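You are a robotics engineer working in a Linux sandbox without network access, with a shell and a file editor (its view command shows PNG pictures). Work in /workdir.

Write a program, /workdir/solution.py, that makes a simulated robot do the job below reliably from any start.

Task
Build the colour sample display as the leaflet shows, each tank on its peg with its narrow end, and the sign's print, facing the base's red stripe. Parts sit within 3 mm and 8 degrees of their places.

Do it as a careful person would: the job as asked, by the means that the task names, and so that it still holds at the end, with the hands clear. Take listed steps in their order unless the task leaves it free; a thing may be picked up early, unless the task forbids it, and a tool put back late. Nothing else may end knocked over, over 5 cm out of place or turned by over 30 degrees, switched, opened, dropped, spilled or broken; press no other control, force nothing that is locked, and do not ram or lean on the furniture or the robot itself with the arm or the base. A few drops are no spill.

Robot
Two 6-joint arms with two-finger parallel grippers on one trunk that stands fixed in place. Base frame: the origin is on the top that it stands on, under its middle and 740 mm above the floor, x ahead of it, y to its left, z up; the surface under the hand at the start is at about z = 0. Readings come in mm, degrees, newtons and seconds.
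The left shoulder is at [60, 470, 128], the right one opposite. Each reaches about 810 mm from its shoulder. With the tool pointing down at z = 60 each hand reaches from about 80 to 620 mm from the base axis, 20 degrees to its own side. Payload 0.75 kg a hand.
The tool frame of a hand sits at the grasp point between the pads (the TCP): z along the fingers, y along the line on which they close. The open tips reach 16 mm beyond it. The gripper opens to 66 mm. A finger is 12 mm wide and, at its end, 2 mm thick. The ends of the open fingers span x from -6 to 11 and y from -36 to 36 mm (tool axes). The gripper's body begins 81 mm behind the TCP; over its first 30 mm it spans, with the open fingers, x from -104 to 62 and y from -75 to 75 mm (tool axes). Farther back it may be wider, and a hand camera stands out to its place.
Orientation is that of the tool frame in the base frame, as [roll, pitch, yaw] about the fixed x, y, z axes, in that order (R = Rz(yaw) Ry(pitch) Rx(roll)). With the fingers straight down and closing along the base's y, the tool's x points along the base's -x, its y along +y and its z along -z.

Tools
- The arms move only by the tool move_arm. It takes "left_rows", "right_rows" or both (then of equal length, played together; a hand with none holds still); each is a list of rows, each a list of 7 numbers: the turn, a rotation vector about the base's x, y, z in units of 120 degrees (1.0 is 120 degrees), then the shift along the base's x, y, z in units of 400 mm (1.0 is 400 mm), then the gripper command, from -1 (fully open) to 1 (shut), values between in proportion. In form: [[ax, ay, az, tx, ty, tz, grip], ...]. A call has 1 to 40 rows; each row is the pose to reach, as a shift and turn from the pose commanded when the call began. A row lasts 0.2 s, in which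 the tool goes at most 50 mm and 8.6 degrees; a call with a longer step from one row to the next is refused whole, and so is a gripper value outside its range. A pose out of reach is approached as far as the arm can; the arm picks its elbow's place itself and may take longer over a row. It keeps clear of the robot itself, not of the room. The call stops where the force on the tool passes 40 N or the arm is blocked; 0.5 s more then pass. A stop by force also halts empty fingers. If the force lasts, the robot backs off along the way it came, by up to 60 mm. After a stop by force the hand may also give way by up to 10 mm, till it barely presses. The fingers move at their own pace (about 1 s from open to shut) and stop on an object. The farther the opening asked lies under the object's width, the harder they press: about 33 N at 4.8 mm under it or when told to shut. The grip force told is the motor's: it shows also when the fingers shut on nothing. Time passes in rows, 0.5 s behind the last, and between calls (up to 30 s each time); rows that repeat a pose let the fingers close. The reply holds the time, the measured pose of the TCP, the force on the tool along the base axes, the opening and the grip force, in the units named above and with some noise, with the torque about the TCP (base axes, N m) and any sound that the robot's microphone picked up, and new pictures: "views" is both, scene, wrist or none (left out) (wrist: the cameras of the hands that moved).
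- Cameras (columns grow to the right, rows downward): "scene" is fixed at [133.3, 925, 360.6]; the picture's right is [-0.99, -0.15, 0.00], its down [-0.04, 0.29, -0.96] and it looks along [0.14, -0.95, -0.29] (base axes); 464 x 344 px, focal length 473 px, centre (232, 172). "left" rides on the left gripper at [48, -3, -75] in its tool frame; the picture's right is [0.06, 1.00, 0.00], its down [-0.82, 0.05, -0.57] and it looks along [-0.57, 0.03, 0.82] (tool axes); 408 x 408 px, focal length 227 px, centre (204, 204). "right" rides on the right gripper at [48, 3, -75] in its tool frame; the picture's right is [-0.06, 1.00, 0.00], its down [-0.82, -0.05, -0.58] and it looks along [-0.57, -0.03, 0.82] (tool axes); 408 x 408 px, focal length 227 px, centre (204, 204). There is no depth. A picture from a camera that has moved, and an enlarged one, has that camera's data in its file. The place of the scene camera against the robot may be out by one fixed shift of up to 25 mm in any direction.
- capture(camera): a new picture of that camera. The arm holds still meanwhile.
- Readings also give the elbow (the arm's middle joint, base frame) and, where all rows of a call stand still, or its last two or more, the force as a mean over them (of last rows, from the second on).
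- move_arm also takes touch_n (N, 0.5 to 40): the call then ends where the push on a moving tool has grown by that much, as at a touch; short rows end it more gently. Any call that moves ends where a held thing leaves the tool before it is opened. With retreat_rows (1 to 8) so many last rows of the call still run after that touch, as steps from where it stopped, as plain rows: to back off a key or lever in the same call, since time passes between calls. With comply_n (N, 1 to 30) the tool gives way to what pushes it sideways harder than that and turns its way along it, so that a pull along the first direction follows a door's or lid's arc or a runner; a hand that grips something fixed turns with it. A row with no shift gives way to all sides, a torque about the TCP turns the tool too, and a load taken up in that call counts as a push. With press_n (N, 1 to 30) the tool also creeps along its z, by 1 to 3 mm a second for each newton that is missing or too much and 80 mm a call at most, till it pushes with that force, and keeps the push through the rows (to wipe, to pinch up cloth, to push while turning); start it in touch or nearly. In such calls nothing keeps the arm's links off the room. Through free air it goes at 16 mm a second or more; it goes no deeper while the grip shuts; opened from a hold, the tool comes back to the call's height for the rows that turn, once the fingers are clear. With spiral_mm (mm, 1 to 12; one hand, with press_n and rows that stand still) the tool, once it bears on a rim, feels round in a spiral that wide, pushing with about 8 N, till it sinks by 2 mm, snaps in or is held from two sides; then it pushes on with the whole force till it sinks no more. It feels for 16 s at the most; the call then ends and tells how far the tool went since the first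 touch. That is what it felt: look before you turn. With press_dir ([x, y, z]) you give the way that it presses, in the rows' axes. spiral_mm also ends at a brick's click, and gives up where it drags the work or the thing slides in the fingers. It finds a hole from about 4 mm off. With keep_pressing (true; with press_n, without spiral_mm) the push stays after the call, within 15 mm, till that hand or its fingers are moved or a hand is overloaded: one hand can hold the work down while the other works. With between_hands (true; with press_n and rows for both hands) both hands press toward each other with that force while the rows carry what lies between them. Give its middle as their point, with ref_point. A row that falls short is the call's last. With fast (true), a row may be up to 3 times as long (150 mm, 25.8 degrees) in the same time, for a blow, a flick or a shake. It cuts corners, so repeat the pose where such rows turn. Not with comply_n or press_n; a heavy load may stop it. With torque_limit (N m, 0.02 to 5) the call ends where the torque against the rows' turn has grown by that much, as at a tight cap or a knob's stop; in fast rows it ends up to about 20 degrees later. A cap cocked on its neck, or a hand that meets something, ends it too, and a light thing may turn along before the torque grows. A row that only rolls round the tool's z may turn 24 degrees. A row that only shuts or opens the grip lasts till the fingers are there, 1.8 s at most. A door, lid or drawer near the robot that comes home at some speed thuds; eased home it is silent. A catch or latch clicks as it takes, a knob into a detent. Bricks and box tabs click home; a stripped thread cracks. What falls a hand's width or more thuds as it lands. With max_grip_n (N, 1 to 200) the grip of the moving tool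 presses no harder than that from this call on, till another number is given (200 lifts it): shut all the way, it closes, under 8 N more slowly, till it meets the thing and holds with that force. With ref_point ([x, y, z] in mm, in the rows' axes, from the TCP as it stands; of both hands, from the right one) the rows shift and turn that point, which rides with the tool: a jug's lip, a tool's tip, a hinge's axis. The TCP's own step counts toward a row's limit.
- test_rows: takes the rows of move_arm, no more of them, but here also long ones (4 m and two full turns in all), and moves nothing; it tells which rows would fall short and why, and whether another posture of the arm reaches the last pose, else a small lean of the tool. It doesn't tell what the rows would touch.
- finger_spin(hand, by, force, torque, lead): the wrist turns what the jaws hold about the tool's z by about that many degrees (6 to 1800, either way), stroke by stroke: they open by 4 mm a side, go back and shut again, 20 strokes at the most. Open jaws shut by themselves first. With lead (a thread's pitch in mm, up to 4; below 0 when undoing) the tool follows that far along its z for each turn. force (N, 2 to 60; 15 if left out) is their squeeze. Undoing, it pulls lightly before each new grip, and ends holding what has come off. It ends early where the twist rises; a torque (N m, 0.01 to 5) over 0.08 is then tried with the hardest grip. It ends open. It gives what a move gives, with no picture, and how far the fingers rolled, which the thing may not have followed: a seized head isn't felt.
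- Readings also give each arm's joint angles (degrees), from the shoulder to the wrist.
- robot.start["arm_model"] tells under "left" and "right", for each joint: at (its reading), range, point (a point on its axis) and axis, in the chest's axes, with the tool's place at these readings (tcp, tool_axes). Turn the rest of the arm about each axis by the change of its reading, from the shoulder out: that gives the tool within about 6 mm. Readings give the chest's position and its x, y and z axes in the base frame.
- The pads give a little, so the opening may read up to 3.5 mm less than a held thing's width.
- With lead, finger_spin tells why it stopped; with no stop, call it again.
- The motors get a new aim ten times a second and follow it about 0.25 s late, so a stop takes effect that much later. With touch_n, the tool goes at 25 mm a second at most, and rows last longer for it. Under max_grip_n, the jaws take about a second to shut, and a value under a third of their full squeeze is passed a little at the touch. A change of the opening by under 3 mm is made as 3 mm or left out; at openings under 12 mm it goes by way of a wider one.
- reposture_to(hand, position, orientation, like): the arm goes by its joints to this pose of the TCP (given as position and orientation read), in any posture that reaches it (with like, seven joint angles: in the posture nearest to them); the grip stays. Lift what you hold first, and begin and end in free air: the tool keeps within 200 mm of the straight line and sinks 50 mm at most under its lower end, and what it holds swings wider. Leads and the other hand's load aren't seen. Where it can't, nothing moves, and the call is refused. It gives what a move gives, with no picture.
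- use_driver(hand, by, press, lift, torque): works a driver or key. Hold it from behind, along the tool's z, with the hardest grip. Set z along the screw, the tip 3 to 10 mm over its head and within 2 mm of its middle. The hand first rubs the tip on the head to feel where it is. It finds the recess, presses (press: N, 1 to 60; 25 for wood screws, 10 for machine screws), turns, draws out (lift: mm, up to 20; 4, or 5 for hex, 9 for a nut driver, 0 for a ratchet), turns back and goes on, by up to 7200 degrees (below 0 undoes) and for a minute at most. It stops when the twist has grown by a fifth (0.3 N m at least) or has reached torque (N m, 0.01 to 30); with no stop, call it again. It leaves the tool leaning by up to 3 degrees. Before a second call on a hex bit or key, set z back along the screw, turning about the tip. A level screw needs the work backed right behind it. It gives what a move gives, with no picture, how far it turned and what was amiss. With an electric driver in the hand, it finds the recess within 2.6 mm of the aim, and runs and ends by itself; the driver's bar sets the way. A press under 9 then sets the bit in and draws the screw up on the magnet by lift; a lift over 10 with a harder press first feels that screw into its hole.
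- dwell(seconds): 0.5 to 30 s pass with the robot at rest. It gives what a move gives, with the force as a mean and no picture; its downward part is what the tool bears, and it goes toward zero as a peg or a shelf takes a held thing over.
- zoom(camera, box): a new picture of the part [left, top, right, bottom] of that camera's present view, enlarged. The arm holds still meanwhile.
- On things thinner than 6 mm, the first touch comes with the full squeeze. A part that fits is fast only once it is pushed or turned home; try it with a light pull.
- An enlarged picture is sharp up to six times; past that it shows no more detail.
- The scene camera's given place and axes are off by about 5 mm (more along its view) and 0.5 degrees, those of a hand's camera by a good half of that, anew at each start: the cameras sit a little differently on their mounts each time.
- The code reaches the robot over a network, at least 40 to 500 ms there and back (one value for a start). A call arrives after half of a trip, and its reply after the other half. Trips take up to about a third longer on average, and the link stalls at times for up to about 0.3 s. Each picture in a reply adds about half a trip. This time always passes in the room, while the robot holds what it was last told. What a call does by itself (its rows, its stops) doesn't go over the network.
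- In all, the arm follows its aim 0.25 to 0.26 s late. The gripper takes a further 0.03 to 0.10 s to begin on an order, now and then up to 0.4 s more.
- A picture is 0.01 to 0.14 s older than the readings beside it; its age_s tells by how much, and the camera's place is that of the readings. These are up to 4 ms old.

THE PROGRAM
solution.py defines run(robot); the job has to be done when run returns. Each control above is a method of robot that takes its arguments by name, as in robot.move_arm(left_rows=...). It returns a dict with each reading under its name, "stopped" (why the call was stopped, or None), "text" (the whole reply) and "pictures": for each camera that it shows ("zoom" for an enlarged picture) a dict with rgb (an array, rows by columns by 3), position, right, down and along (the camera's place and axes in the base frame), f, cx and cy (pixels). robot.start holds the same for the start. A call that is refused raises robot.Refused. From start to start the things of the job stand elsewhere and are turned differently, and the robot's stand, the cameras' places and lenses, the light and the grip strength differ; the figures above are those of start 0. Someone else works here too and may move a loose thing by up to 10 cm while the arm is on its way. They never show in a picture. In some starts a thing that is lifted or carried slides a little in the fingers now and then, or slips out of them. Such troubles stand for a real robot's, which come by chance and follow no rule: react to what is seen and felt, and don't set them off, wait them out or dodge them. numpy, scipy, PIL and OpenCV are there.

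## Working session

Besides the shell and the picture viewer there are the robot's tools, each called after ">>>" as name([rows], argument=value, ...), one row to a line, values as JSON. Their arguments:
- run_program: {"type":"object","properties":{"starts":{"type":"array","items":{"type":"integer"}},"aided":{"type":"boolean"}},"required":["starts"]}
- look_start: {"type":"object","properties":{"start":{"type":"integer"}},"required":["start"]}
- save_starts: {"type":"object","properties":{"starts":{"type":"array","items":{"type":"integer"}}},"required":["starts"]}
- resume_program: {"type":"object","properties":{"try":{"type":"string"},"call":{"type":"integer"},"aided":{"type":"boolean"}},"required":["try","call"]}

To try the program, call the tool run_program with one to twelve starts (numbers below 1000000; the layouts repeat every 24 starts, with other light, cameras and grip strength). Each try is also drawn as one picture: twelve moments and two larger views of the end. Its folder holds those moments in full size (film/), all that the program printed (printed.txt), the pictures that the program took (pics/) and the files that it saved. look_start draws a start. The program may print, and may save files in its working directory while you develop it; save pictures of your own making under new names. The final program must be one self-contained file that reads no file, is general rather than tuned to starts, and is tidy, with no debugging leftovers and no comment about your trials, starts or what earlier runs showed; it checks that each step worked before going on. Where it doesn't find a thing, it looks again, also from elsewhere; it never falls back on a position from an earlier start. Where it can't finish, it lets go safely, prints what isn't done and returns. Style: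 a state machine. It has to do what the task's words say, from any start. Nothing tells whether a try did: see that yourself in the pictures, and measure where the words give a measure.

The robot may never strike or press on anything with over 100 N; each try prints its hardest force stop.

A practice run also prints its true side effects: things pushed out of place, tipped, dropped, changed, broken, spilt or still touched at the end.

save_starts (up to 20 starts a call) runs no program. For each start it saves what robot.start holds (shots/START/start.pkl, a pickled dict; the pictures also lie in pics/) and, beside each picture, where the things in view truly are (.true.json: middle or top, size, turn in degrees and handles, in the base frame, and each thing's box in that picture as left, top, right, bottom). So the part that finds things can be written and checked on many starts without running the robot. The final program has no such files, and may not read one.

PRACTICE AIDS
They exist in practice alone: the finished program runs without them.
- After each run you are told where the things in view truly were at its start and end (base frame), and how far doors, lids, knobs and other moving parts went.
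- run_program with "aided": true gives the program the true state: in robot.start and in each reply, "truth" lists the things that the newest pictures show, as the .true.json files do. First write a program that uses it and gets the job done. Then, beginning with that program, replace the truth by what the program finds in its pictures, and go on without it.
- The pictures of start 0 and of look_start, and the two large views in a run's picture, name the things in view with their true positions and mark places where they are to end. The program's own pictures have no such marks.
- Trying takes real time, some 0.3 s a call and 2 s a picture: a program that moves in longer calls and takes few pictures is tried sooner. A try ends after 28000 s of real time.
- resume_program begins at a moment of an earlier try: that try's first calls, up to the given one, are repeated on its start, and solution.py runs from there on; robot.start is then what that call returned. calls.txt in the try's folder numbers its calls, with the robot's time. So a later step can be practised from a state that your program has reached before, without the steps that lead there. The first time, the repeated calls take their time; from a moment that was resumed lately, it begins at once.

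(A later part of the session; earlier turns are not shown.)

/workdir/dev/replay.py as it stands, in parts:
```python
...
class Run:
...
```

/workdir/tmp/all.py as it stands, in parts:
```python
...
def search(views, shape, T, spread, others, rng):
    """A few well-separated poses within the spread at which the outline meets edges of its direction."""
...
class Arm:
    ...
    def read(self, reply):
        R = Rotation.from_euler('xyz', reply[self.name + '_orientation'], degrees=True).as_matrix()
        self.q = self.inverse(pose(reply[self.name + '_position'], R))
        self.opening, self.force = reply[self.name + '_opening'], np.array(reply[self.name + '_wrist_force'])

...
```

>>> run_program(starts=[100,101,102,103,104,105,106,107,108,109,110,111])

```text
start 100: the program ran to its end; ended at 1125 s after 644 calls; force stops 0; side effects: none; picture: runs/020_start100/film.png
truly, at the start (base frame, mm): black display base middle [298.0, -23.0, 10.0], turned -83.0 degrees; stepped side panel middle [329.0, 344.0, 64.0], turned -87.0 degrees; stepped side panel middle [327.0, 389.0, 64.0], turned -87.0 degrees; pegged shelf middle [413.0, 225.0, 23.0], turned 4.0 degrees; pegged shelf middle [391.0, -226.0, 23.0], turned 2.0 degrees; red sample tank middle [509.0, -420.0, 13.0], turned -90.0 degrees; orange sample tank middle [435.0, -331.0, 13.0], turned -73.0 degrees; yellow sample tank middle [301.0, -492.0, 13.0], turned -167.0 degrees; green sample tank middle [275.0, -311.0, 13.0], turned -57.0 degrees; blue sample tank middle [353.0, -393.0, 13.0], turned -22.0 degrees; purple sample tank middle [565.0, -361.0, 13.0], turned -84.0 degrees; white sample tank middle [468.0, -113.0, 13.0], turned -130.0 degrees; teal header sign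 middle [322.0, 299.0, 40.0], turned 3.0 degrees; shelf rest middle [391.0, -226.0, 8.0], turned 2.0 degrees; shelf rest middle [367.0, 228.0, 8.0], turned -12.0 degrees; slotted rack middle [320.0, 344.0, 9.0], turned -87.0 degrees
truly, at the end (base frame, mm): black display base middle [298.0, -23.0, 10.0], turned -83.0 degrees; stepped side panel middle [294.0, 92.0, 66.0], turned -83.0 degrees; stepped side panel middle [320.0, -135.0, 66.0], turned -83.0 degrees; pegged shelf middle [263.0, -27.0, 57.0], turned -84.0 degrees; pegged shelf middle [327.0, -20.0, 95.0], turned -83.0 degrees; red sample tank middle [254.0, 53.0, 69.0], turned -85.0 degrees; orange sample tank middle [260.0, 0.0, 69.0], turned -85.0 degrees; yellow sample tank middle [266.0, -54.0, 69.0], turned -83.0 degrees; green sample tank middle [272.0, -107.0, 69.0], turned -83.0 degrees; blue sample tank middle [318.0, 61.0, 107.0], turned -83.0 degrees; purple sample tank middle [324.0, 7.0, 107.0], turned -83.0 degrees; black sample tank middle [330.0, -47.0, 107.0], turned -83.0 degrees; white sample tank middle [336.0, -100.0, 107.0], turned -83.0 degrees; teal header sign middle [368.0, -15.0, 132.0], turned -83.0 degrees; teal vinyl stripe middle [402.0, 486.0, 70.0], turned -180.0 degrees; short black film piece middle [380.0, 562.0, 70.0], turned -180.0 degrees

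start 101: the program ran to its end; ended at 1544 s after 739 calls; force stops 0; side effects: none; picture: runs/020_start101/film.png
truly, at the start (base frame, mm): black display base middle [304.0, 12.0, 10.0], turned 178.0 degrees; stepped side panel middle [461.0, 352.0, 64.0], turned -102.0 degrees; stepped side panel middle [471.0, 396.0, 64.0], turned -102.0 degrees; pegged shelf middle [377.0, 170.0, 23.0], turned 2.0 degrees; pegged shelf middle [247.0, -176.0, 7.0], turned -163.0 degrees; red sample tank middle [499.0, -142.0, 13.0], turned 159.0 degrees; orange sample tank middle [438.0, -378.0, 13.0], turned -66.0 degrees; yellow sample tank middle [582.0, -478.0, 13.0], turned 27.0 degrees; green sample tank middle [529.0, -393.0, 13.0], turned 63.0 degrees; blue sample tank middle [448.0, -285.0, 13.0], turned 85.0 degrees; purple sample tank middle [572.0, -284.0, 13.0], turned -118.0 degrees; black sample tank middle [198.0, -412.0, 13.0], turned 35.0 degrees; white sample tank middle [231.0, -327.0, 13.0], turned -124.0 degrees; teal header sign middle [443.0, 310.0, 40.0], turned -12.0 degrees; shelf rest middle [377.0, 170.0, 8.0], turned 2.0 degrees; shelf rest middle [376.0, -214.0, 8.0], turned -3.0 degrees
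truly, at the end (base frame, mm): black display base middle [304.0, 12.0, 10.0], turned 178.0 degrees; stepped side panel middle [418.0, -1.0, 66.0], turned 178.0 degrees; stepped side panel middle [190.0, 8.0, 66.0], turned 178.0 degrees; pegged shelf middle [303.0, -15.0, 95.0], turned 178.0 degrees; pegged shelf middle [306.0, 48.0, 57.0], turned -2.0 degrees; red sample tank middle [387.0, 45.0, 69.0], turned 178.0 degrees; orange sample tank middle [333.0, 47.0, 69.0], turned 177.0 degrees; yellow sample tank middle [279.0, 49.0, 69.0], turned 178.0 degrees; green sample tank middle [225.0, 51.0, 69.0], turned 179.0 degrees; blue sample tank middle [383.0, -18.0, 107.0], turned 178.0 degrees; purple sample tank middle [330.0, -16.0, 107.0], turned 179.0 degrees; black sample tank middle [276.0, -15.0, 107.0], turned 177.0 degrees; white sample tank middle [222.0, -12.0, 107.0], turned 178.0 degrees; teal header sign middle [301.0, -58.0, 132.0], turned 178.0 degrees; teal vinyl stripe middle [402.0, 486.0, 70.0], turned -180.0 degrees; short black film piece middle [380.0, 562.0, 70.0], turned -180.0 degrees

start 102: the program ran to its end; ended at 504 s after 241 calls; force stops 0; side effects: none; picture: runs/020_start102/film.png
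truly, at the start (base frame, mm): black display base middle [271.0, 43.0, 10.0], turned 168.0 degrees; stepped side panel middle [341.0, 355.0, 64.0], turned -74.0 degrees; stepped side panel middle [329.0, 398.0, 64.0], turned -74.0 degrees; pegged shelf middle [377.0, 225.0, 23.0], turned -7.0 degrees; pegged shelf middle [277.0, -129.0, 17.0], turned -179.0 degrees; red sample tank middle [359.0, -441.0, 13.0], turned 4.0 degrees; orange sample tank middle [316.0, -305.0, 13.0], turned -180.0 degrees; yellow sample tank middle [664.0, -272.0, 13.0], turned -105.0 degrees; green sample tank middle [215.0, -264.0, 13.0], turned -149.0 degrees; blue sample tank middle [20.0, -305.0, 13.0], turned 22.0 degrees; purple sample tank middle [483.0, -250.0, 13.0], turned -76.0 degrees; black sample tank middle [363.0, -226.0, 13.0], turned -92.0 degrees; white sample tank middle [427.0, -348.0, 13.0], turned 72.0 degrees; teal header sign middle [345.0, 309.0, 40.0], turned 16.0 degrees; shelf rest middle [356.0, -153.0, 8.0], turned 9.0 degrees; shelf rest middle [364.0, 221.0, 8.0], turned 16.0 degrees
truly, at the end (base frame, mm): black display base middle [271.0, 43.0, 10.0], turned 168.0 degrees; stepped side panel middle [381.0, 11.0, 66.0], turned 168.0 degrees; stepped side panel middle [157.0, 58.0, 66.0], turned 168.0 degrees; pegged shelf middle [377.0, 225.0, 23.0], turned -7.0 degrees; pegged shelf middle [281.0, 80.0, 65.0], turned 169.0 degrees; red sample tank middle [359.0, -441.0, 13.0], turned 4.0 degrees; orange sample tank middle [316.0, -305.0, 13.0], turned -180.0 degrees; yellow sample tank middle [664.0, -272.0, 13.0], turned -105.0 degrees; green sample tank middle [215.0, -264.0, 13.0], turned -149.0 degrees; blue sample tank middle [20.0,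 -305.0, 13.0], turned 22.0 degrees; purple sample tank middle [483.0, -250.0, 13.0], turned -76.0 degrees; black sample tank middle [363.0, -226.0, 13.0], turned -92.0 degrees; white sample tank middle [427.0, -348.0, 13.0], turned 72.0 degrees; teal header sign middle [344.0, 309.0, 40.0], turned 16.0 degrees; teal vinyl stripe middle [352.0, 536.0, 70.0], turned -180.0 degrees; slotted rack middle [332.0, 352.0, 9.0], turned -74.0 degrees
Not done: shelf, there is no way to take it to its place.
Not done: shelf, as an earlier step is not done.
Not done: blue tank, as an earlier step is not done.
Not done: purple tank, as an earlier step is not done.
Not done: black tank, as an earlier step is not done.
Not done: white tank, as an earlier step is not done.
Not done: red tank, as an earlier step is not done.
Not done: orange tank, as an earlier step is not done.
Not done: yellow tank, as an earlier step is not done.
Not done: green tank, as an earlier step is not done.
Not done: sign, as an earlier step is not done.

start 103: the program ran to its end; ended at 1055 s after 637 calls; force stops 0; side effects: none; picture: runs/020_start103/film.png
truly, at the start (base frame, mm): black display base middle [271.0, 36.0, 10.0], turned -87.0 degrees; stepped side panel middle [442.0, 392.0, 64.0], turned -86.0 degrees; stepped side panel middle [439.0, 437.0, 64.0], turned -86.0 degrees; pegged shelf middle [277.0, 242.0, 23.0], turned 1.0 degrees; pegged shelf middle [192.0, -170.0, 23.0], turned -7.0 degrees; red sample tank middle [376.0, -386.0, 13.0], turned 160.0 degrees; orange sample tank middle [610.0, -208.0, 13.0], turned 12.0 degrees; yellow sample tank middle [514.0, -234.0, 13.0], turned -60.0 degrees; green sample tank middle [140.0, -320.0, 13.0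], turned -100.0 degrees; blue sample tank middle [415.0, -8.0, 13.0], turned -97.0 degrees; black sample tank middle [225.0, -402.0, 13.0], turned 105.0 degrees; white sample tank middle [390.0, -278.0, 13.0], turned -70.0 degrees; teal header sign middle [437.0, 347.0, 40.0], turned 4.0 degrees; shelf rest middle [234.0, -187.0, 8.0], turned -5.0 degrees; sample display leaflet middle [598.0, 73.0, 133.0], turned -94.0 degrees; slotted rack middle [434.0, 392.0, 9.0], turned -86.0 degrees
truly, at the end (base frame, mm): black display base middle [271.0, 36.0, 10.0], turned -87.0 degrees; stepped side panel middle [274.0, 151.0, 66.0], turned -87.0 degrees; stepped side panel middle [287.0, -77.0, 66.0], turned -87.0 degrees; pegged shelf middle [300.0, 38.0, 95.0], turned 93.0 degrees; pegged shelf middle [236.0, 34.0, 57.0], turned -87.0 degrees; red sample tank middle [232.0, 115.0, 69.0], turned -87.0 degrees; orange sample tank middle [235.0, 61.0, 69.0], turned -87.0 degrees; yellow sample tank middle [238.0, 8.0, 69.0], turned -85.0 degrees; green sample tank middle [240.0, -46.0, 69.0], turned -87.0 degrees; blue sample tank middle [295.0, 119.0, 107.0], turned -86.0 degrees; purple sample tank middle [298.0, 65.0, 107.0], turned -87.0 degrees; black sample tank middle [302.0, 11.0, 107.0], turned -87.0 degrees; white sample tank middle [305.0, -43.0, 107.0], turned -85.0 degrees; teal header sign middle [342.0, 40.0, 132.0], turned -87.0 degrees; teal vinyl stripe middle [352.0, 536.0, 70.0], turned -180.0 degrees; short black film piece middle [330.0, 612.0, 70.0], turned -180.0 degrees

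start 104: the program ran to its end; ended at 1077 s after 678 calls; force stops 0; side effects: none; picture: runs/020_start104/film.png
truly, at the start (base frame, mm): black display base middle [256.0, 36.0, 10.0], turned -149.0 degrees; stepped side panel middle [357.0, 396.0, 64.0], turned -83.0 degrees; stepped side panel middle [351.0, 441.0, 64.0], turned -83.0 degrees; pegged shelf middle [310.0, 213.0, 16.0], turned 178.0 degrees; pegged shelf middle [407.0, -174.0, 23.0], turned 2.0 degrees; red sample tank middle [191.0, -364.0, 13.0], turned 151.0 degrees; orange sample tank middle [626.0, -257.0, 13.0], turned -17.0 degrees; yellow sample tank middle [490.0, -27.0, 13.0], turned -32.0 degrees; green sample tank middle [324.0, -277.0, 13.0], turned 138.0 degrees; blue sample tank middle [113.0, -247.0, 13.0], turned 167.0 degrees; purple sample tank middle [400.0, -341.0, 13.0], turned -117.0 degrees; black sample tank middle [196.0, -450.0, 13.0], turned 162.0 degrees; white sample tank middle [448.0, -434.0, 13.0], turned -75.0 degrees; teal header sign middle [353.0, 350.0, 40.0], turned 7.0 degrees; short black film piece middle [380.0, 612.0, 70.0], turned -180.0 degrees; long black film piece middle [434.0, 693.0, 70.0], turned -180.0 degrees
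truly, at the end (base frame, mm): black display base middle [256.0, 36.0, 10.0], turned -149.0 degrees; stepped side panel middle [358.0, 88.0, 66.0], turned -149.0 degrees; stepped side panel middle [164.0, -31.0, 66.0], turned -149.0 degrees; pegged shelf middle [271.0, 12.0, 95.0], turned 31.0 degrees; pegged shelf middle [238.0, 67.0, 57.0], turned 31.0 degrees; red sample tank middle [307.0, 108.0, 69.0], turned -148.0 degrees; orange sample tank middle [261.0, 81.0, 69.0], turned -149.0 degrees; yellow sample tank middle [215.0, 53.0, 69.0], turned -150.0 degrees; green sample tank middle [168.0, 25.0, 69.0], turned -149.0 degrees; blue sample tank middle [341.0, 54.0, 107.0], turned -148.0 degrees; purple sample tank middle [294.0, 26.0, 107.0], turned -148.0 degrees; black sample tank middle [248.0, -2.0, 107.0], turned -148.0 degrees; white sample tank middle [202.0, -30.0, 107.0], turned -148.0 degrees; teal header sign middle [294.0, -23.0, 132.0], turned -149.0 degrees; teal vinyl stripe middle [402.0, 536.0, 70.0], turned -180.0 degrees; slotted rack middle [346.0, 395.0, 9.0], turned -83.0 degrees

start 105: the program ran to its end; ended at 1050 s after 601 calls; force stops 0; side effects: none; picture: runs/020_start105/film.png
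truly, at the start (base frame, mm): black display base middle [273.0, 15.0, 10.0], turned 165.0 degrees; stepped side panel middle [451.0, 401.0, 64.0], turned -98.0 degrees; stepped side panel middle [458.0, 446.0, 64.0], turned -98.0 degrees; pegged shelf middle [428.0, 187.0, 23.0], turned -3.0 degrees; pegged shelf middle [262.0, -172.0, 23.0], turned 4.0 degrees; red sample tank middle [465.0, -376.0, 13.0], turned -110.0 degrees; orange sample tank middle [446.0, -311.0, 13.0], turned -126.0 degrees; yellow sample tank middle [523.0, -264.0, 13.0], turned 153.0 degrees; green sample tank middle [291.0, -423.0, 13.0], turned -10.0 degrees; blue sample tank middle [363.0, -273.0, 13.0], turned -153.0 degrees; purple sample tank middle [619.0, -260.0, 13.0], turned -128.0 degrees; black sample tank middle [96.0, -302.0, 13.0], turned -139.0 degrees; white sample tank middle [486.0, -108.0, 13.0], turned 35.0 degrees; teal header sign middle [436.0, 358.0, 40.0], turned -8.0 degrees; shelf rest middle [385.0, 201.0, 8.0], turned -11.0 degrees; shelf rest middle [352.0, -173.0, 8.0], turned 3.0 degrees
truly, at the end (base frame, mm): black display base middle [273.0, 15.0, 10.0], turned 165.0 degrees; stepped side panel middle [381.0, -22.0, 66.0], turned 165.0 degrees; stepped side panel middle [160.0, 36.0, 66.0], turned 165.0 degrees; pegged shelf middle [266.0, -11.0, 95.0], turned 165.0 degrees; pegged shelf middle [282.0, 50.0, 57.0], turned -15.0 degrees; red sample tank middle [360.0, 30.0, 69.0], turned 166.0 degrees; orange sample tank middle [309.0, 44.0, 69.0], turned 165.0 degrees; yellow sample tank middle [256.0, 58.0, 69.0], turned 166.0 degrees; green sample tank middle [204.0, 71.0, 69.0], turned 164.0 degrees; blue sample tank middle [345.0, -32.0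, 107.0], turned 165.0 degrees; purple sample tank middle [293.0, -18.0, 107.0], turned 166.0 degrees; black sample tank middle [240.0, -4.0, 107.0], turned 166.0 degrees; white sample tank middle [188.0, 9.0, 107.0], turned 165.0 degrees; teal header sign middle [255.0, -52.0, 132.0], turned 165.0 degrees; teal vinyl stripe middle [402.0, 536.0, 70.0], turned -180.0 degrees; short black film piece middle [380.0, 612.0, 70.0], turned -180.0 degrees

start 106: the program ran to its end; ended at 1145 s after 605 calls; force stops 0; side effects: none; picture: runs/020_start106/film.png
truly, at the start (base frame, mm): black display base middle [416.0, -7.0, 10.0], turned -77.0 degrees; stepped side panel middle [388.0, 354.0, 64.0], turned -76.0 degrees; stepped side panel middle [377.0, 397.0, 64.0], turned -76.0 degrees; pegged shelf middle [374.0, 206.0, 23.0], turned -4.0 degrees; pegged shelf middle [373.0, -235.0, 23.0], turned 3.0 degrees; red sample tank middle [278.0, -324.0, 13.0], turned 41.0 degrees; orange sample tank middle [466.0, -338.0, 13.0], turned 179.0 degrees; yellow sample tank middle [543.0, -486.0, 13.0], turned -143.0 degrees; green sample tank middle [190.0, -170.0, 13.0], turned -168.0 degrees; blue sample tank middle [411.0, -409.0, 13.0], turned 27.0 degrees; purple sample tank middle [569.0, -298.0, 13.0], turned 97.0 degrees; black sample tank middle [204.0, -420.0, 13.0], turned 163.0 degrees; white sample tank middle [200.0, -65.0, 13.0], turned -70.0 degrees; teal header sign middle [391.0, 308.0, 40.0], turned 14.0 degrees; sample display leaflet middle [659.0, 9.0, 133.0], turned -93.0 degrees; shelf rest middle [373.0, -235.0, 8.0], turned 3.0 degrees
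truly, at the end (base frame, mm): black display base middle [417.0, -6.0, 10.0], turned -76.0 degrees; stepped side panel middle [399.0, 107.0, 66.0], turned -76.0 degrees; stepped side panel middle [453.0, -115.0, 66.0], turned -76.0 degrees; pegged shelf middle [382.0, -14.0, 57.0], turned -76.0 degrees; pegged shelf middle [445.0, 1.0, 95.0], turned 104.0 degrees; red sample tank middle [363.0, 65.0, 69.0], turned -76.0 degrees; orange sample tank middle [376.0, 12.0, 69.0], turned -78.0 degrees; yellow sample tank middle [389.0, -40.0, 69.0], turned -77.0 degrees; green sample tank middle [402.0, -93.0, 69.0], turned -77.0 degrees; blue sample tank middle [426.0, 80.0, 107.0], turned -77.0 degrees; purple sample tank middle [438.0, 28.0, 107.0], turned -76.0 degrees; black sample tank middle [451.0, -25.0, 107.0], turned -76.0 degrees; white sample tank middle [464.0, -77.0, 107.0], turned -76.0 degrees; teal header sign middle [485.0, 11.0, 132.0], turned -76.0 degrees; teal vinyl stripe middle [402.0, 486.0, 70.0], turned -180.0 degrees; short black film piece middle [380.0, 562.0, 70.0], turned -180.0 degrees

start 107: the program ran to its end; ended at 964 s after 588 calls; force stops 0; side effects: none; picture: runs/020_start107/film.png
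truly, at the start (base frame, mm): black display base middle [216.0, -6.0, 10.0], turned 105.0 degrees; stepped side panel middle [471.0, 362.0, 64.0], turned -97.0 degrees; stepped side panel middle [477.0, 407.0, 64.0], turned -97.0 degrees; pegged shelf middle [383.0, 233.0, 23.0], turned -1.0 degrees; pegged shelf middle [430.0, -51.0, 7.0], turned -91.0 degrees; red sample tank middle [81.0, -276.0, 13.0], turned 19.0 degrees; orange sample tank middle [226.0, -280.0, 13.0], turned 139.0 degrees; yellow sample tank middle [491.0, -489.0, 13.0], turned -46.0 degrees; green sample tank middle [350.0, -514.0, 13.0], turned 22.0 degrees; blue sample tank middle [547.0, -252.0, 13.0], turned 88.0 degrees; purple sample tank middle [351.0, -370.0, 13.0], turned -85.0 degrees; black sample tank middle [320.0, -297.0, 13.0], turned 108.0 degrees; white sample tank middle [597.0, -354.0, 13.0], turned -137.0 degrees; teal header sign middle [457.0, 319.0, 40.0], turned -7.0 degrees; shelf rest middle [380.0, -220.0, 8.0], turned 0.0 degrees; shelf rest middle [383.0, 233.0, 8.0], turned -1.0 degrees
truly, at the end (base frame, mm): black display base middle [216.0, -5.0, 10.0], turned 105.0 degrees; stepped side panel middle [236.0, -118.0, 66.0], turned 105.0 degrees; stepped side panel middle [179.0, 103.0, 66.0], turned 105.0 degrees; pegged shelf middle [189.0, -12.0, 95.0], turned -75.0 degrees; pegged shelf middle [251.0, 4.0, 57.0], turned -75.0 degrees; red sample tank middle [272.0, -74.0, 69.0], turned 104.0 degrees; orange sample tank middle [258.0, -21.0, 69.0], turned 104.0 degrees; yellow sample tank middle [245.0, 31.0, 69.0], turned 105.0 degrees; green sample tank middle [231.0, 82.0, 69.0], turned 105.0 degrees; blue sample tank middle [210.0, -90.0,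 107.0], turned 104.0 degrees; purple sample tank middle [196.0, -38.0, 107.0], turned 105.0 degrees; black sample tank middle [183.0, 15.0, 107.0], turned 104.0 degrees; white sample tank middle [169.0, 66.0, 107.0], turned 106.0 degrees; teal header sign middle [148.0, -23.0, 132.0], turned 105.0 degrees; teal vinyl stripe middle [402.0, 486.0, 70.0], turned -180.0 degrees; short black film piece middle [380.0, 562.0, 70.0], turned -180.0 degrees

start 108: the program ran to its end; ended at 1039 s after 638 calls; force stops 0; side effects: none; picture: runs/020_start108/film.png
truly, at the start (base frame, mm): black display base middle [253.0, -3.0, 10.0], turned 94.0 degrees; stepped side panel middle [326.0, 377.0, 64.0], turned -88.0 degrees; stepped side panel middle [325.0, 422.0, 64.0], turned -88.0 degrees; pegged shelf middle [296.0, 240.0, 23.0], turned -8.0 degrees; pegged shelf middle [462.0, -237.0, 22.0], turned 120.0 degrees; red sample tank middle [390.0, -475.0, 13.0], turned -151.0 degrees; orange sample tank middle [432.0, -46.0, 13.0], turned 16.0 degrees; yellow sample tank middle [672.0, -299.0, 13.0], turned 9.0 degrees; green sample tank middle [591.0, -430.0, 13.0], turned 143.0 degrees; blue sample tank middle [321.0, -353.0, 13.0], turned -54.0 degrees; purple sample tank middle [217.0, -309.0, 13.0], turned 148.0 degrees; black sample tank middle [209.0, -386.0, 13.0], turned -93.0 degrees; white sample tank middle [94.0, -112.0, 13.0], turned -75.0 degrees; teal header sign middle [319.0, 332.0, 40.0], turned 2.0 degrees; shelf rest middle [371.0, -223.0, 8.0], turned 3.0 degrees; sample display leaflet middle [669.0, -10.0, 133.0], turned -89.0 degrees
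truly, at the end (base frame, mm): black display base middle [253.0, -3.0, 10.0], turned 94.0 degrees; stepped side panel middle [251.0, -117.0, 66.0], turned 94.0 degrees; stepped side panel middle [236.0, 111.0, 66.0], turned 94.0 degrees; pegged shelf middle [225.0, -5.0, 95.0], turned -86.0 degrees; pegged shelf middle [289.0, -1.0, 57.0], turned -86.0 degrees; red sample tank middle [294.0, -81.0, 69.0], turned 94.0 degrees; orange sample tank middle [291.0, -28.0, 69.0], turned 94.0 degrees; yellow sample tank middle [287.0, 26.0, 69.0], turned 92.0 degrees; green sample tank middle [283.0, 80.0, 69.0], turned 93.0 degrees; blue sample tank middle [230.0, -85.0, 107.0], turned 94.0 degrees; purple sample tank middle [226.0, -32.0, 107.0], turned 94.0 degrees; black sample tank middle [224.0, 23.0, 107.0], turned 93.0 degrees; white sample tank middle [220.0, 76.0, 107.0], turned 94.0 degrees; teal header sign middle [183.0, -8.0, 132.0], turned 94.0 degrees; teal vinyl stripe middle [402.0, 486.0, 70.0], turned -180.0 degrees; slotted rack middle [316.0, 378.0, 9.0], turned -88.0 degrees

start 109: the program ran to its end; ended at 1124 s after 593 calls; force stops 0; side effects: none; picture: runs/020_start109/film.png
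truly, at the start (base frame, mm): black display base middle [279.0, 33.0, 10.0], turned -23.0 degrees; stepped side panel middle [350.0, 407.0, 64.0], turned -75.0 degrees; stepped side panel middle [338.0, 450.0, 64.0], turned -75.0 degrees; pegged shelf middle [237.0, 244.0, 23.0], turned 3.0 degrees; pegged shelf middle [334.0, -204.0, 23.0], turned 1.0 degrees; red sample tank middle [141.0, -209.0, 13.0], turned -99.0 degrees; orange sample tank middle [419.0, -272.0, 13.0], turned 76.0 degrees; yellow sample tank middle [516.0, -437.0, 13.0], turned 89.0 degrees; blue sample tank middle [388.0, -367.0, 13.0], turned -87.0 degrees; purple sample tank middle [224.0, -395.0, 13.0], turned 171.0 degrees; black sample tank middle [254.0, -305.0, 13.0], turned 124.0 degrees; white sample tank middle [526.0, -237.0, 13.0], turned -143.0 degrees; teal header sign middle [353.0, 361.0, 40.0], turned 15.0 degrees; shelf rest middle [334.0, -204.0, 8.0], turned 1.0 degrees; sample display leaflet middle [591.0, 71.0, 133.0], turned -93.0 degrees; shelf rest middle [237.0, 244.0, 8.0], turned 3.0 degrees
truly, at the end (base frame, mm): black display base middle [280.0, 34.0, 10.0], turned -23.0 degrees; stepped side panel middle [178.0, 87.0, 66.0], turned -23.0 degrees; stepped side panel middle [388.0, -2.0, 66.0], turned -23.0 degrees; pegged shelf middle [291.0, 60.0, 95.0], turned 157.0 degrees; pegged shelf middle [265.0, 2.0, 57.0], turned 157.0 degrees; red sample tank middle [191.0, 34.0, 69.0], turned -23.0 degrees; orange sample tank middle [241.0, 12.0, 69.0], turned -23.0 degrees; yellow sample tank middle [290.0, -8.0, 69.0], turned -23.0 degrees; green sample tank middle [340.0, -30.0, 69.0], turned -24.0 degrees; blue sample tank middle [217.0, 92.0, 107.0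], turned -23.0 degrees; purple sample tank middle [266.0, 71.0, 107.0], turned -23.0 degrees; black sample tank middle [316.0, 50.0, 107.0], turned -23.0 degrees; white sample tank middle [366.0, 29.0, 107.0], turned -24.0 degrees; teal header sign middle [306.0, 100.0, 132.0], turned -23.0 degrees; teal vinyl stripe middle [352.0, 536.0, 70.0], turned -180.0 degrees; slotted rack middle [341.0, 404.0, 9.0], turned -75.0 degrees

start 110: the program ran to its end; ended at 1065 s after 682 calls; force stops 0; side effects: none; picture: runs/020_start110/film.png
truly, at the start (base frame, mm): black display base middle [359.0, 4.0, 10.0], turned -22.0 degrees; stepped side panel middle [485.0, 358.0, 64.0], turned -83.0 degrees; stepped side panel middle [479.0, 402.0, 64.0], turned -83.0 degrees; pegged shelf middle [288.0, 211.0, 21.0], turned -3.0 degrees; pegged shelf middle [352.0, -224.0, 23.0], turned 0.0 degrees; red sample tank middle [216.0, -505.0, 13.0], turned 29.0 degrees; orange sample tank middle [406.0, -461.0, 13.0], turned 151.0 degrees; yellow sample tank middle [594.0, -407.0, 13.0], turned 107.0 degrees; green sample tank middle [218.0, -329.0, 13.0], turned -23.0 degrees; blue sample tank middle [656.0, -288.0, 13.0], turned 167.0 degrees; purple sample tank middle [504.0, -371.0, 13.0], turned 51.0 degrees; black sample tank middle [341.0, -341.0, 13.0], turned -147.0 degrees; white sample tank middle [554.0, -297.0, 13.0], turned 128.0 degrees; teal header sign middle [481.0, 312.0, 40.0], turned 7.0 degrees; shelf rest middle [352.0, -224.0, 8.0], turned 0.0 degrees; sample display leaflet middle [655.0, 17.0, 133.0], turned -91.0 degrees
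truly, at the end (base frame, mm): black display base middle [360.0, 4.0, 10.0], turned -21.0 degrees; stepped side panel middle [257.0, 54.0, 66.0], turned -21.0 degrees; stepped side panel middle [470.0, -29.0, 66.0], turned -21.0 degrees; pegged shelf middle [348.0, -29.0, 57.0], turned 158.0 degrees; pegged shelf middle [371.0, 31.0, 95.0], turned 159.0 degrees; red sample tank middle [272.0, 0.0, 69.0], turned -21.0 degrees; orange sample tank middle [323.0, -20.0, 69.0], turned -23.0 degrees; yellow sample tank middle [373.0, -39.0, 69.0], turned -23.0 degrees; green sample tank middle [423.0, -59.0, 69.0], turned -22.0 degrees; blue sample tank middle [296.0, 60.0, 107.0], turned -21.0 degrees; purple sample tank middle [346.0, 41.0, 107.0], turned -21.0 degrees; black sample tank middle [396.0, 21.0, 107.0], turned -21.0 degrees; white sample tank middle [447.0, 1.0, 107.0], turned -22.0 degrees; teal header sign middle [386.0, 69.0, 132.0], turned -21.0 degrees; teal vinyl stripe middle [402.0, 486.0, 70.0], turned -180.0 degrees; orange felt squeegee middle [280.0, 580.0, 5.0], turned -86.0 degrees

start 111: the program ran to its end; ended at 1075 s after 635 calls; force stops 0; side effects: none; picture: runs/020_start111/film.png
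truly, at the start (base frame, mm): black display base middle [271.0, -20.0, 10.0], turned 63.0 degrees; stepped side panel middle [355.0, 338.0, 64.0], turned -102.0 degrees; stepped side panel middle [364.0, 382.0, 64.0], turned -102.0 degrees; pegged shelf middle [396.0, 195.0, 23.0], turned 3.0 degrees; pegged shelf middle [283.0, -234.0, 22.0], turned -1.0 degrees; red sample tank middle [374.0, -366.0, 13.0], turned -7.0 degrees; orange sample tank middle [632.0, -227.0, 13.0], turned -49.0 degrees; yellow sample tank middle [261.0, -524.0, 13.0], turned -96.0 degrees; green sample tank middle [363.0, -507.0, 13.0], turned 117.0 degrees; blue sample tank middle [230.0, -334.0, 13.0], turned 69.0 degrees; purple sample tank middle [594.0, -331.0, 13.0], turned 139.0 degrees; black sample tank middle [289.0, -400.0, 13.0], turned 113.0 degrees; white sample tank middle [470.0, -58.0, 13.0], turned -163.0 degrees; teal header sign middle [336.0, 296.0, 40.0], turned -12.0 degrees; sample display leaflet middle [651.0, 58.0, 133.0], turned -93.0 degrees; shelf rest middle [380.0, -220.0, 8.0], turned 0.0 degrees
truly, at the end (base frame, mm): black display base middle [272.0, -20.0, 10.0], turned 63.0 degrees; stepped side panel middle [212.0, -118.0, 66.0], turned 63.0 degrees; stepped side panel middle [316.0, 86.0, 66.0], turned 63.0 degrees; pegged shelf middle [304.0, -36.0, 57.0], turned -117.0 degrees; pegged shelf middle [247.0, -7.0, 95.0], turned 63.0 degrees; red sample tank middle [267.0, -108.0, 69.0], turned 65.0 degrees; orange sample tank middle [292.0, -61.0, 69.0], turned 61.0 degrees; yellow sample tank middle [316.0, -12.0, 69.0], turned 64.0 degrees; green sample tank middle [341.0, 35.0, 69.0], turned 64.0 degrees; blue sample tank middle [210.0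, -79.0, 107.0], turned 63.0 degrees; purple sample tank middle [235.0, -31.0, 107.0], turned 63.0 degrees; black sample tank middle [260.0, 17.0, 107.0], turned 63.0 degrees; white sample tank middle [285.0, 64.0, 107.0], turned 63.0 degrees; teal header sign middle [210.0, 11.0, 132.0], turned 63.0 degrees; slotted rack middle [346.0, 340.0, 9.0], turned -102.0 degrees; liner block middle [459.0, 570.0, 35.0], turned -90.0 degrees
```

```bash
cd /workdir; cat dev/sm.py; cd dev; python3 sm.py 20; grep -n "SETBACK" ../runs/020_*/trace.txt | cut -c1-170; sed -n '/find_part shelf/,$p' ../runs/020_start102/trace.txt | cut -c1-220
```

```text
"""seating tries and final offsets per run"""
import sys,re,glob
for d in sorted(glob.glob(f'/workdir/runs/{int(sys.argv[1]):03d}_start*'),key=lambda d:int(d.split('start')[1])):
    L=open(d+'/trace.txt').read().splitlines();out=[];tries={};cur=None;st=None;last='';sign=''
    for l in L:
        m=re.search(r'== (\w+) ?(.*)',l)
        if m: st,cur=m.groups()
        if st=='seat' and ' settle ' in l: tries[cur]=tries.get(cur,0)+1
        if ' gauge ' in l: last=l
        if 'confirm True' in l:
            out.append(f"{cur[:2]}{tries.pop(cur,0)}")
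            if cur=='sign': sign=last[last.index('rel'):][:95]
    print(d.split('/')[-1][4:],' '.join(out),sign,'setbacks',sum('SETBACK' in l for l in L),L[-1][-28:])
start100 si1 si1 sh1 sh1 bl1 pu1 bl1 wh1 re1 or1 ye1 gr1 si1 rel [ 0.3 -0.1  0.   0.3  0.5  0. ] true  1.1s setbacks 3 [644 1125s] END 13 cpu 257
start101 si1 si1 sh1 sh1 bl1 pu1 bl1 wh1 re2 or1 ye2 gr1 si3 rel [ 0.2  0.1  0.   0.7  0.4 -0.1] true  0.7s setbacks 3 [739 1544s] END 13 cpu 211
start102 si1 si1  setbacks 7 [241 504s] END 2 cpu 130
start103 si1 si1 sh1 sh1 bl1 pu1 bl1 wh1 re1 or1 ye1 gr1 si2 rel [ 0.1  0.1  0.  -0.1  0.2  0. ] true  1.0s setbacks 0 [637 1055s] END 13 cpu 145
start104 si1 si1 sh1 sh1 bl1 pu1 bl1 wh1 re1 or1 ye1 gr1 si2 rel [ 0.3  0.1 -0.  -0.5  0.3  0. ] true  1.1s setbacks 1 [678 1077s] END 13 cpu 181
start105 si1 si1 sh1 sh1 bl1 pu1 bl1 wh1 re1 or1 ye1 gr1 si2 rel [ 0.2 -0.1  0.1  0.1 -0.6 -0.3] true  0.8s setbacks 1 [601 1050s] END 13 cpu 189
start106 si1 si1 sh1 sh1 bl1 pu1 bl1 wh1 re1 or1 ye1 gr1 si3 rel [ 0.2  0.1 -0.  -0.1  0.  -0. ] true  1.0s setbacks 0 [605 1145s] END 13 cpu 141
start107 si1 si1 sh1 sh1 bl1 pu1 bl1 wh1 re1 or1 ye1 gr1 si2 rel [ 0.3 -0.   0.  -0.1  0.2 -0. ] true  1.2s setbacks 1 [588 964s] END 13 cpu 143
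start108 si1 si1 sh1 sh1 bl1 pu1 bl1 wh1 re1 or1 ye1 gr1 si2 rel [ 0.5  0.1  0.1 -0.4  0.5  0. ] true  1.2s setbacks 0 [638 1039s] END 13 cpu 158
start109 si1 si1 sh1 sh1 bl1 pu1 bl1 wh1 re1 or1 ye1 gr1 si2 rel [-0.3 -0.1 -0.1 -0.8  0.2  0.2] true  0.9s setbacks 0 [593 1123s] END 13 cpu 140
start110 si1 si1 sh1 sh1 bl1 pu1 bl1 wh1 re1 or1 ye2 gr1 si2 rel [ 0.6 -0.1  0.1  0.2  0.2  0.4] true  1.0s setbacks 0 [682 1065s] END 13 cpu 152
start111 si1 si1 sh1 sh1 bl1 pu1 bl1 wh1 re1 or1 ye1 gr2 si2 rel [-0.2 -0.  -0.1 -0.2  0.3  0. ] true  0.9s setbacks 1 [635 1074s] END 13 cpu 215
../runs/020_start100/trace.txt:66:[178 326s] !!! SETBACK stopped in row 1 (left hand): the held thing left the tool; the commanded pose is now the measured one openings [
../runs/020_start100/trace.txt:212:[485 829s] !!! SETBACK the part is not where it was openings [66.1, 44.8]
../runs/020_start100/trace.txt:224:[503 866s] !!! SETBACK stopped in row 1 (right hand): the held thing left the tool; the commanded pose is now the measured one openings
../runs/020_start101/trace.txt:61:[154 371s] !!! SETBACK the fingers did not get round the part openings [21.0, 66.0]
../runs/020_start101/trace.txt:184:[414 889s] !!! SETBACK the part does not show in the hand openings [66.0, 27.9]
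../runs/020_start101/trace.txt:196:[445 954s] !!! SETBACK the part has shifted too far for this hold openings [66.0, 27.9]
../runs/020_start102/trace.txt:64:[160 325s] !!! SETBACK stopped in row 7 (left hand): the held thing left the tool; the commanded pose is now the measured one openings [
../runs/020_start102/trace.txt:75:[178 363s] !!! SETBACK there is no way to take it to its place openings [65.6, 65.9]
../runs/020_start102/trace.txt:79:[180 366s] !!! SETBACK there is no way to take it to its place openings [65.6, 65.9]
../runs/020_start102/trace.txt:83:[182 369s] !!! SETBACK there is no way to take it to its place openings [65.6, 65.9]
../runs/020_start102/trace.txt:87:[184 373s] !!! SETBACK there is no way to take it to its place openings [65.6, 65.9]
../runs/020_start102/trace.txt:97:[197 401s] !!! SETBACK there is no way to take it to its place openings [65.6, 65.9]
../runs/020_start102/trace.txt:122:[239 494s] !!! SETBACK there is no way to take it to its place openings [65.6, 65.9]
../runs/020_start104/trace.txt:182:[415 655s] !!! SETBACK the part has shifted too far for this hold openings [44.8, 28.4]
../runs/020_start105/trace.txt:142:[332 600s] !!! SETBACK no free way openings [66.0, 27.8]
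../runs/020_start107/trace.txt:226:[498 823s] !!! SETBACK the part has shifted too far for this hold openings [44.1, 27.9]
../runs/020_start111/trace.txt:207:[467 785s] !!! SETBACK stopped in row 1 (right hand): the held thing left the tool; the commanded pose is now the measured one openings
[137 278s] == find_part shelf
[139 282s]  recognise shelf True [ 279.3 -132.    15.4] y-179.7 t21.4 d [-0.7  0.4  0.2 -0.1 -0.2  0.7] q [0.91] 0.1s
[139 282s]  plan ('3.2', 'left', 'D', 56, array([ 0. ,  0. , -3.2]), 'lean 15', 'goal [281.1  76.1  56.1]') 0.3s
[139 282s] == pick shelf
[143 289s]  recognise shelf True [ 279.  -131.5   17.5] y-179.5 t21.3 d [ 0.1 -0.1  0.2 -0.3  0.5  2.1] q [0.91] 0.1s
[153 302s]   settle 9 steps, off 3.2 F 7.8
[154 304s]   closed 55.2
[156 307s]  plan ('0.7', 'left', 'D', 56, array([0.4, 0. , 1.8]), 'lean 15', 'goal [281.1  76.1  56.1]') 0.2s
[156 307s] == seat shelf
[160 325s] !!! SETBACK stopped in row 7 (left hand): the held thing left the tool; the commanded pose is now the measured one openings [0.0, 65.9]
[162 328s] == find_part shelf
[164 333s]  recognise shelf False [ 279.  -131.5   17.5] y-179.5 t21.3 d [0. 0. 0. 0. 0. 0.] q [0.27] 0.9s
[165 333s]  identify shelf None 0.0s
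[167 337s]  identify shelf [746.6 319.5  14.6] y-157.8 t7.8 1.1s
[169 344s]  recognise shelf False [746.6 319.5  14.6] y-157.8 t7.8 d [0. 0. 0. 0. 0. 0.] q [0.08, 0.06, 0.07] 2.5s
[170 344s]  identify shelf [588.8 220.4   8. ] y-0.3 t6.7 1.4s
[173 354s]  recognise shelf False [588.8 220.4   8. ] y-0.3 t6.7 d [0. 0. 0. 0. 0. 0.] q [0.77] 0.4s
[174 354s]  identify shelf [653.3 219.7   4.6] y179.6 t8.4 0.9s
[178 363s]  recognise shelf True [656.2 221.    4.8] y179.3 t0.8 d [ 7.6 -0.4 -0.3  2.9  1.3  0.2] q [0.72, 0.74] 1.1s
[178 363s]  plan None 0.2s
[178 363s] !!! SETBACK there is no way to take it to its place openings [65.6, 65.9]
[178 363s] == find_part shelf
[180 366s]  recognise shelf True [657.7 220.5   5.6] y178.8 t1.4 d [-0.2  0.7 -0.5  1.5 -0.6  0.7] q [0.76, 0.76] 0.4s
[180 366s]  plan None 0.2s
[180 366s] !!! SETBACK there is no way to take it to its place openings [65.6, 65.9]
[180 366s] == find_part shelf
[182 369s]  recognise shelf True [653.8 212.9  11. ] y177.7 t30.7 d [-29.7   1.5  -0.9  -3.9  -7.6   5.5] q [0.71, 0.74] 1.3s
[182 369s]  plan None 0.2s
[182 369s] !!! SETBACK there is no way to take it to its place openings [65.6, 65.9]
[182 369s] == find_part shelf
[184 373s]  recognise shelf True [652.8 212.5  12.6] y177.1 t33.7 d [-3.   0.5 -0.7 -1.  -0.3  1.6] q [0.73, 0.74] 1.4s
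[184 373s]  plan None 0.2s
[184 373s] !!! SETBACK there is no way to take it to its place openings [65.6, 65.9]
[184 373s] == find_part shelf
[186 377s]  recognise shelf False [652.8 212.5  12.6] y177.1 t33.7 d [0. 0. 0. 0. 0. 0.] q [0.7] 0.7s
[187 377s]  identify shelf None 1.8s
[189 385s]  identify shelf [116.8 -33.7   4.6] y-100.8 t2.6 1.4s
[192 393s]  recognise shelf False [116.8 -33.7   4.6] y-100.8 t2.6 d [0. 0. 0. 0. 0. 0.] q [0.06] 1.0s
[193 393s]  identify shelf None 0.0s
[195 398s]  identify shelf [667.  232.1   4.9] y4.3 t1.6 0.2s
[197 401s]  recognise shelf True [654.5 220.7   7. ] y-0.1 t3.5 d [ -2.2   1.4  -4.4 -12.5 -11.4   2.1] q [0.74, 0.79] 1.1s
[197 401s]  plan None 0.2s
[197 401s] !!! SETBACK there is no way to take it to its place openings [65.6, 65.9]
[197 401s] == find_part shelf
[201 411s]  recognise shelf False [654.5 220.7   7. ] y-0.1 t3.5 d [0. 0. 0. 0. 0. 0.] q [0.77] 0.4s
[202 411s]  identify shelf None 0.0s
[204 418s]  identify shelf None 0.0s
[206 420s]  identify shelf None 1.9s
[209 429s]  identify shelf [241.7 121.3  21.2] y-15.9 t9.7 1.3s
[211 434s]  recognise shelf False [241.7 121.3  21.2] y-15.9 t9.7 d [0. 0. 0. 0. 0. 0.] q [0.43, 0.55, 0.42] 2.5s
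[212 434s]  identify shelf None 1.4s
[214 442s]  identify shelf [691.7 224.9   6.1] y1.8 t0.7 0.2s
[216 445s]  recognise shelf False [691.7 224.9   6.1] y1.8 t0.7 d [0. 0. 0. 0. 0. 0.] q [0.52, 0.59] 1.3s
[217 445s]  identify shelf [787.7 195.3  13. ] y93.4 t8.2 2.2s
[219 454s]  recognise shelf False [787.7 195.3  13. ] y93.4 t8.2 d [0. 0. 0. 0. 0. 0.] q [0.28] 0.6s
[220 454s]  identify shelf None 1.3s
[222 460s]  identify shelf None 1.3s
[224 465s]  identify shelf [578.4 240.4  12.2] y23.5 t4.0 1.2s
[226 471s]  recognise shelf False [578.4 240.4  12.2] y23.5 t4.0 d [0. 0. 0. 0. 0. 0.] q [0.3] 0.8s
[227 471s]  identify shelf [612.5 222.6   3.6] y-178.5 t1.2 0.2s
[229 476s]  recognise shelf False [612.5 222.6   3.6] y-178.5 t1.2 d [0. 0. 0. 0. 0. 0.] q [0.73] 0.5s
[230 476s]  identify shelf None 1.9s
[232 481s]  identify shelf [472.8 216.5  14.7] y-176.4 t3.6 1.0s
[234 485s]  recognise shelf False [472.8 216.5  14.7] y-176.4 t3.6 d [0. 0. 0. 0. 0. 0.] q [0.77] 0.5s
[235 485s]  identify shelf [654.3 222.2  14.5] y179.9 t7.4 1.7s
[239 494s]  recognise shelf True [656.4 220.5  15.1] y-179.0 t32.1 d [-26.7   1.3  -0.2   2.1  -1.7   0.6] q [0.69, 0.74] 1.8s
[239 494s]  plan None 0.2s
[239 494s] !!! SETBACK there is no way to take it to its place openings [65.6, 65.9]
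[239 494s] == put_aside shelf
[239 494s] == finish shelf
[241 504s] END 2 cpu 130
```

View /workdir/runs/020_start102/film.png

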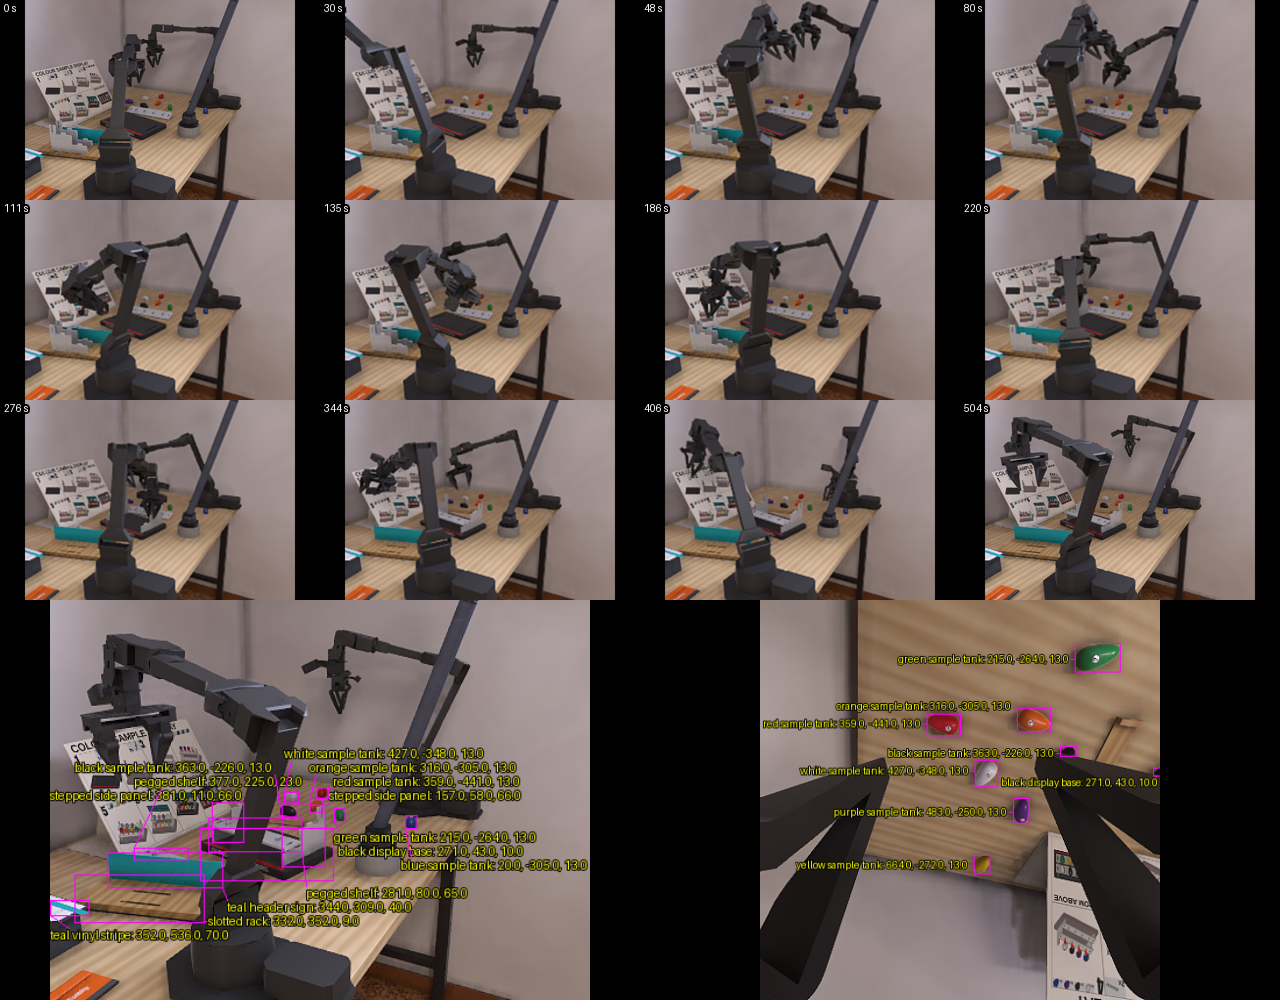

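```bash
cd /workdir/dev; cat sl.py; ls ../runs | awk -F_ '{print $1}' | uniq -c | tail -12 | tr '\n' ' '; cat > sl2.py <<'EOF'
from replay import *
import re
for d in sorted(glob.glob('/workdir/runs/0*_start*')):
    r,s=re.match(r'.*/(\d+)_start(\d+)',d).groups()
    if int(r)<int(sys.argv[1]) or not os.path.exists(d+'/trace.txt'): continue
    L=open(d+'/trace.txt').read().splitlines()
    hits=[i for i,l in enumerate(L) if 'SETBACK' in l and 'left the' in l and 'FORCED' not in L[i-1]]
    if not hits: continue
    R=Run(f'{int(r)}_{s}')
    for i in hits:
        n=int(re.match(r'\[(\d+)',L[i]).group(1));st=next(l for l in L[i::-1] if '==' in l);cl=next(l for l in L[i::-1] if 'closed' in l);n0=int(re.match(r'\[(\d+)',cl).group(1))
        k=R.calls[n];arm='left' if 'left_rows' in k[1] else 'right'
        p0,p1=np.array(R.calls[n0][2][arm+'_position']),np.array(k[2][arm+'_position'])
        print(r,s,n,st.split('==')[1],'calls since',n-n0,f"t {k[2]['time']-R.calls[n0][2]['time']:.1f}",'moved',(p1-p0).round(),re.search('SETBACK (.{20})',L[i]).group(1))
EOF
python3 sl2.py 10
```

```text
"""lists slips"""
from replay import *
for d in sorted(glob.glob('/workdir/runs/0*_start*')):
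    r=os.path.basename(d);k=int(r[:3]);s=int(r.split('start')[1])
    if k<int(sys.argv[1]) or not os.path.exists(d+'/trace.txt'): continue
    L=open(d+'/trace.txt').read().split('\n');st='';picks=0
    for i,l in enumerate(L):
        if '== ' in l: st=l.split('== ')[1]
        if 'closed' in l: picks+=1
        if 'SETBACK' in l and ('left the' in l): print(r,'pick#',picks,st,'|',l[:90], '| FORCED' if any('FORCE' in x.upper() for x in L[i-3:i]) else '')
      1 009       6 010      12 011      12 012       1 013       8 014       1 015      12 016       6 017      12 018      12 019      12 020 014 2 194  pick shelf calls since 2 t 2.4 moved [ 2. -0. 22.] stopped in row 1 (le
014 3 546  pick orange tank calls since 2 t 2.8 moved [-0.  1. 26.] stopped in row 1 (ri
014 5 338  pick shelf calls since 2 t 3.9 moved [ 1. -5. 58.] stopped in row 4 (ri
014 7 342  relay purple tank calls since 3 t 5.6 moved [-0. -0. 64.] stopped in row 1 (ri
016 12 402  pick white tank calls since 2 t 3.7 moved [ 0.  1. 64.] stopped in row 5 (le
016 18 467  seat orange tank calls since 3 t 5.2 moved [-16.  -5. 122.] stopped in row 3 (ri
016 19 584  pick green tank calls since 1 t 1.8 moved [ 5.  3. 23.] stopped in row 4 (ri
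018 0 294  put_aside shelf calls since 133 t 186.0 moved [ -4.  19. 132.] stopped in row 10 (r
018 0 309  pick shelf calls since 1 t 2.5 moved [ 1.  0. 19.] stopped in row 5 (ri
018 1 547  pick orange tank calls since 22 t 45.7 moved [-48.  64.   3.] stopped in row 1 (ri
018 2 76  pick side panel calls since 2 t 3.5 moved [-2.  0. 77.] stopped in row 5 (le
018 23 266  pick blue tank calls since 2 t 4.1 moved [ 4.  2. 74.] stopped in row 5 (ri
018 23 284  relay blue tank calls since 4 t 9.9 moved [-207.  124.   91.] stopped in row 7 (ri
018 23 554  seat red tank calls since 3 t 5.9 moved [-22.  28. 124.] stopped in row 3 (ri
018 4 750  pick blue tank calls since 2 t 3.4 moved [-3. -2. 69.] stopped in row 5 (ri
018 4 1192  pick orange tank calls since 2 t 2.7 moved [ 2. -0. 24.] stopped in row 1 (ri
018 5 161  pick shelf calls since 2 t 2.7 moved [ 2. -1. 20.] stopped in row 1 (ri
020 100 178  pick shelf calls since 2 t 2.4 moved [ 0.  0. 19.] stopped in row 1 (le
020 100 503  seat yellow tank calls since 3 t 4.4 moved [ 4. -2. 77.] stopped in row 1 (ri
020 102 160  seat shelf calls since 6 t 21.8 moved [  5. 211. 121.] stopped in row 7 (le
020 111 467  pick yellow tank calls since 2 t 2.5 moved [ 2.  1. 23.] stopped in row 1 (ri
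```

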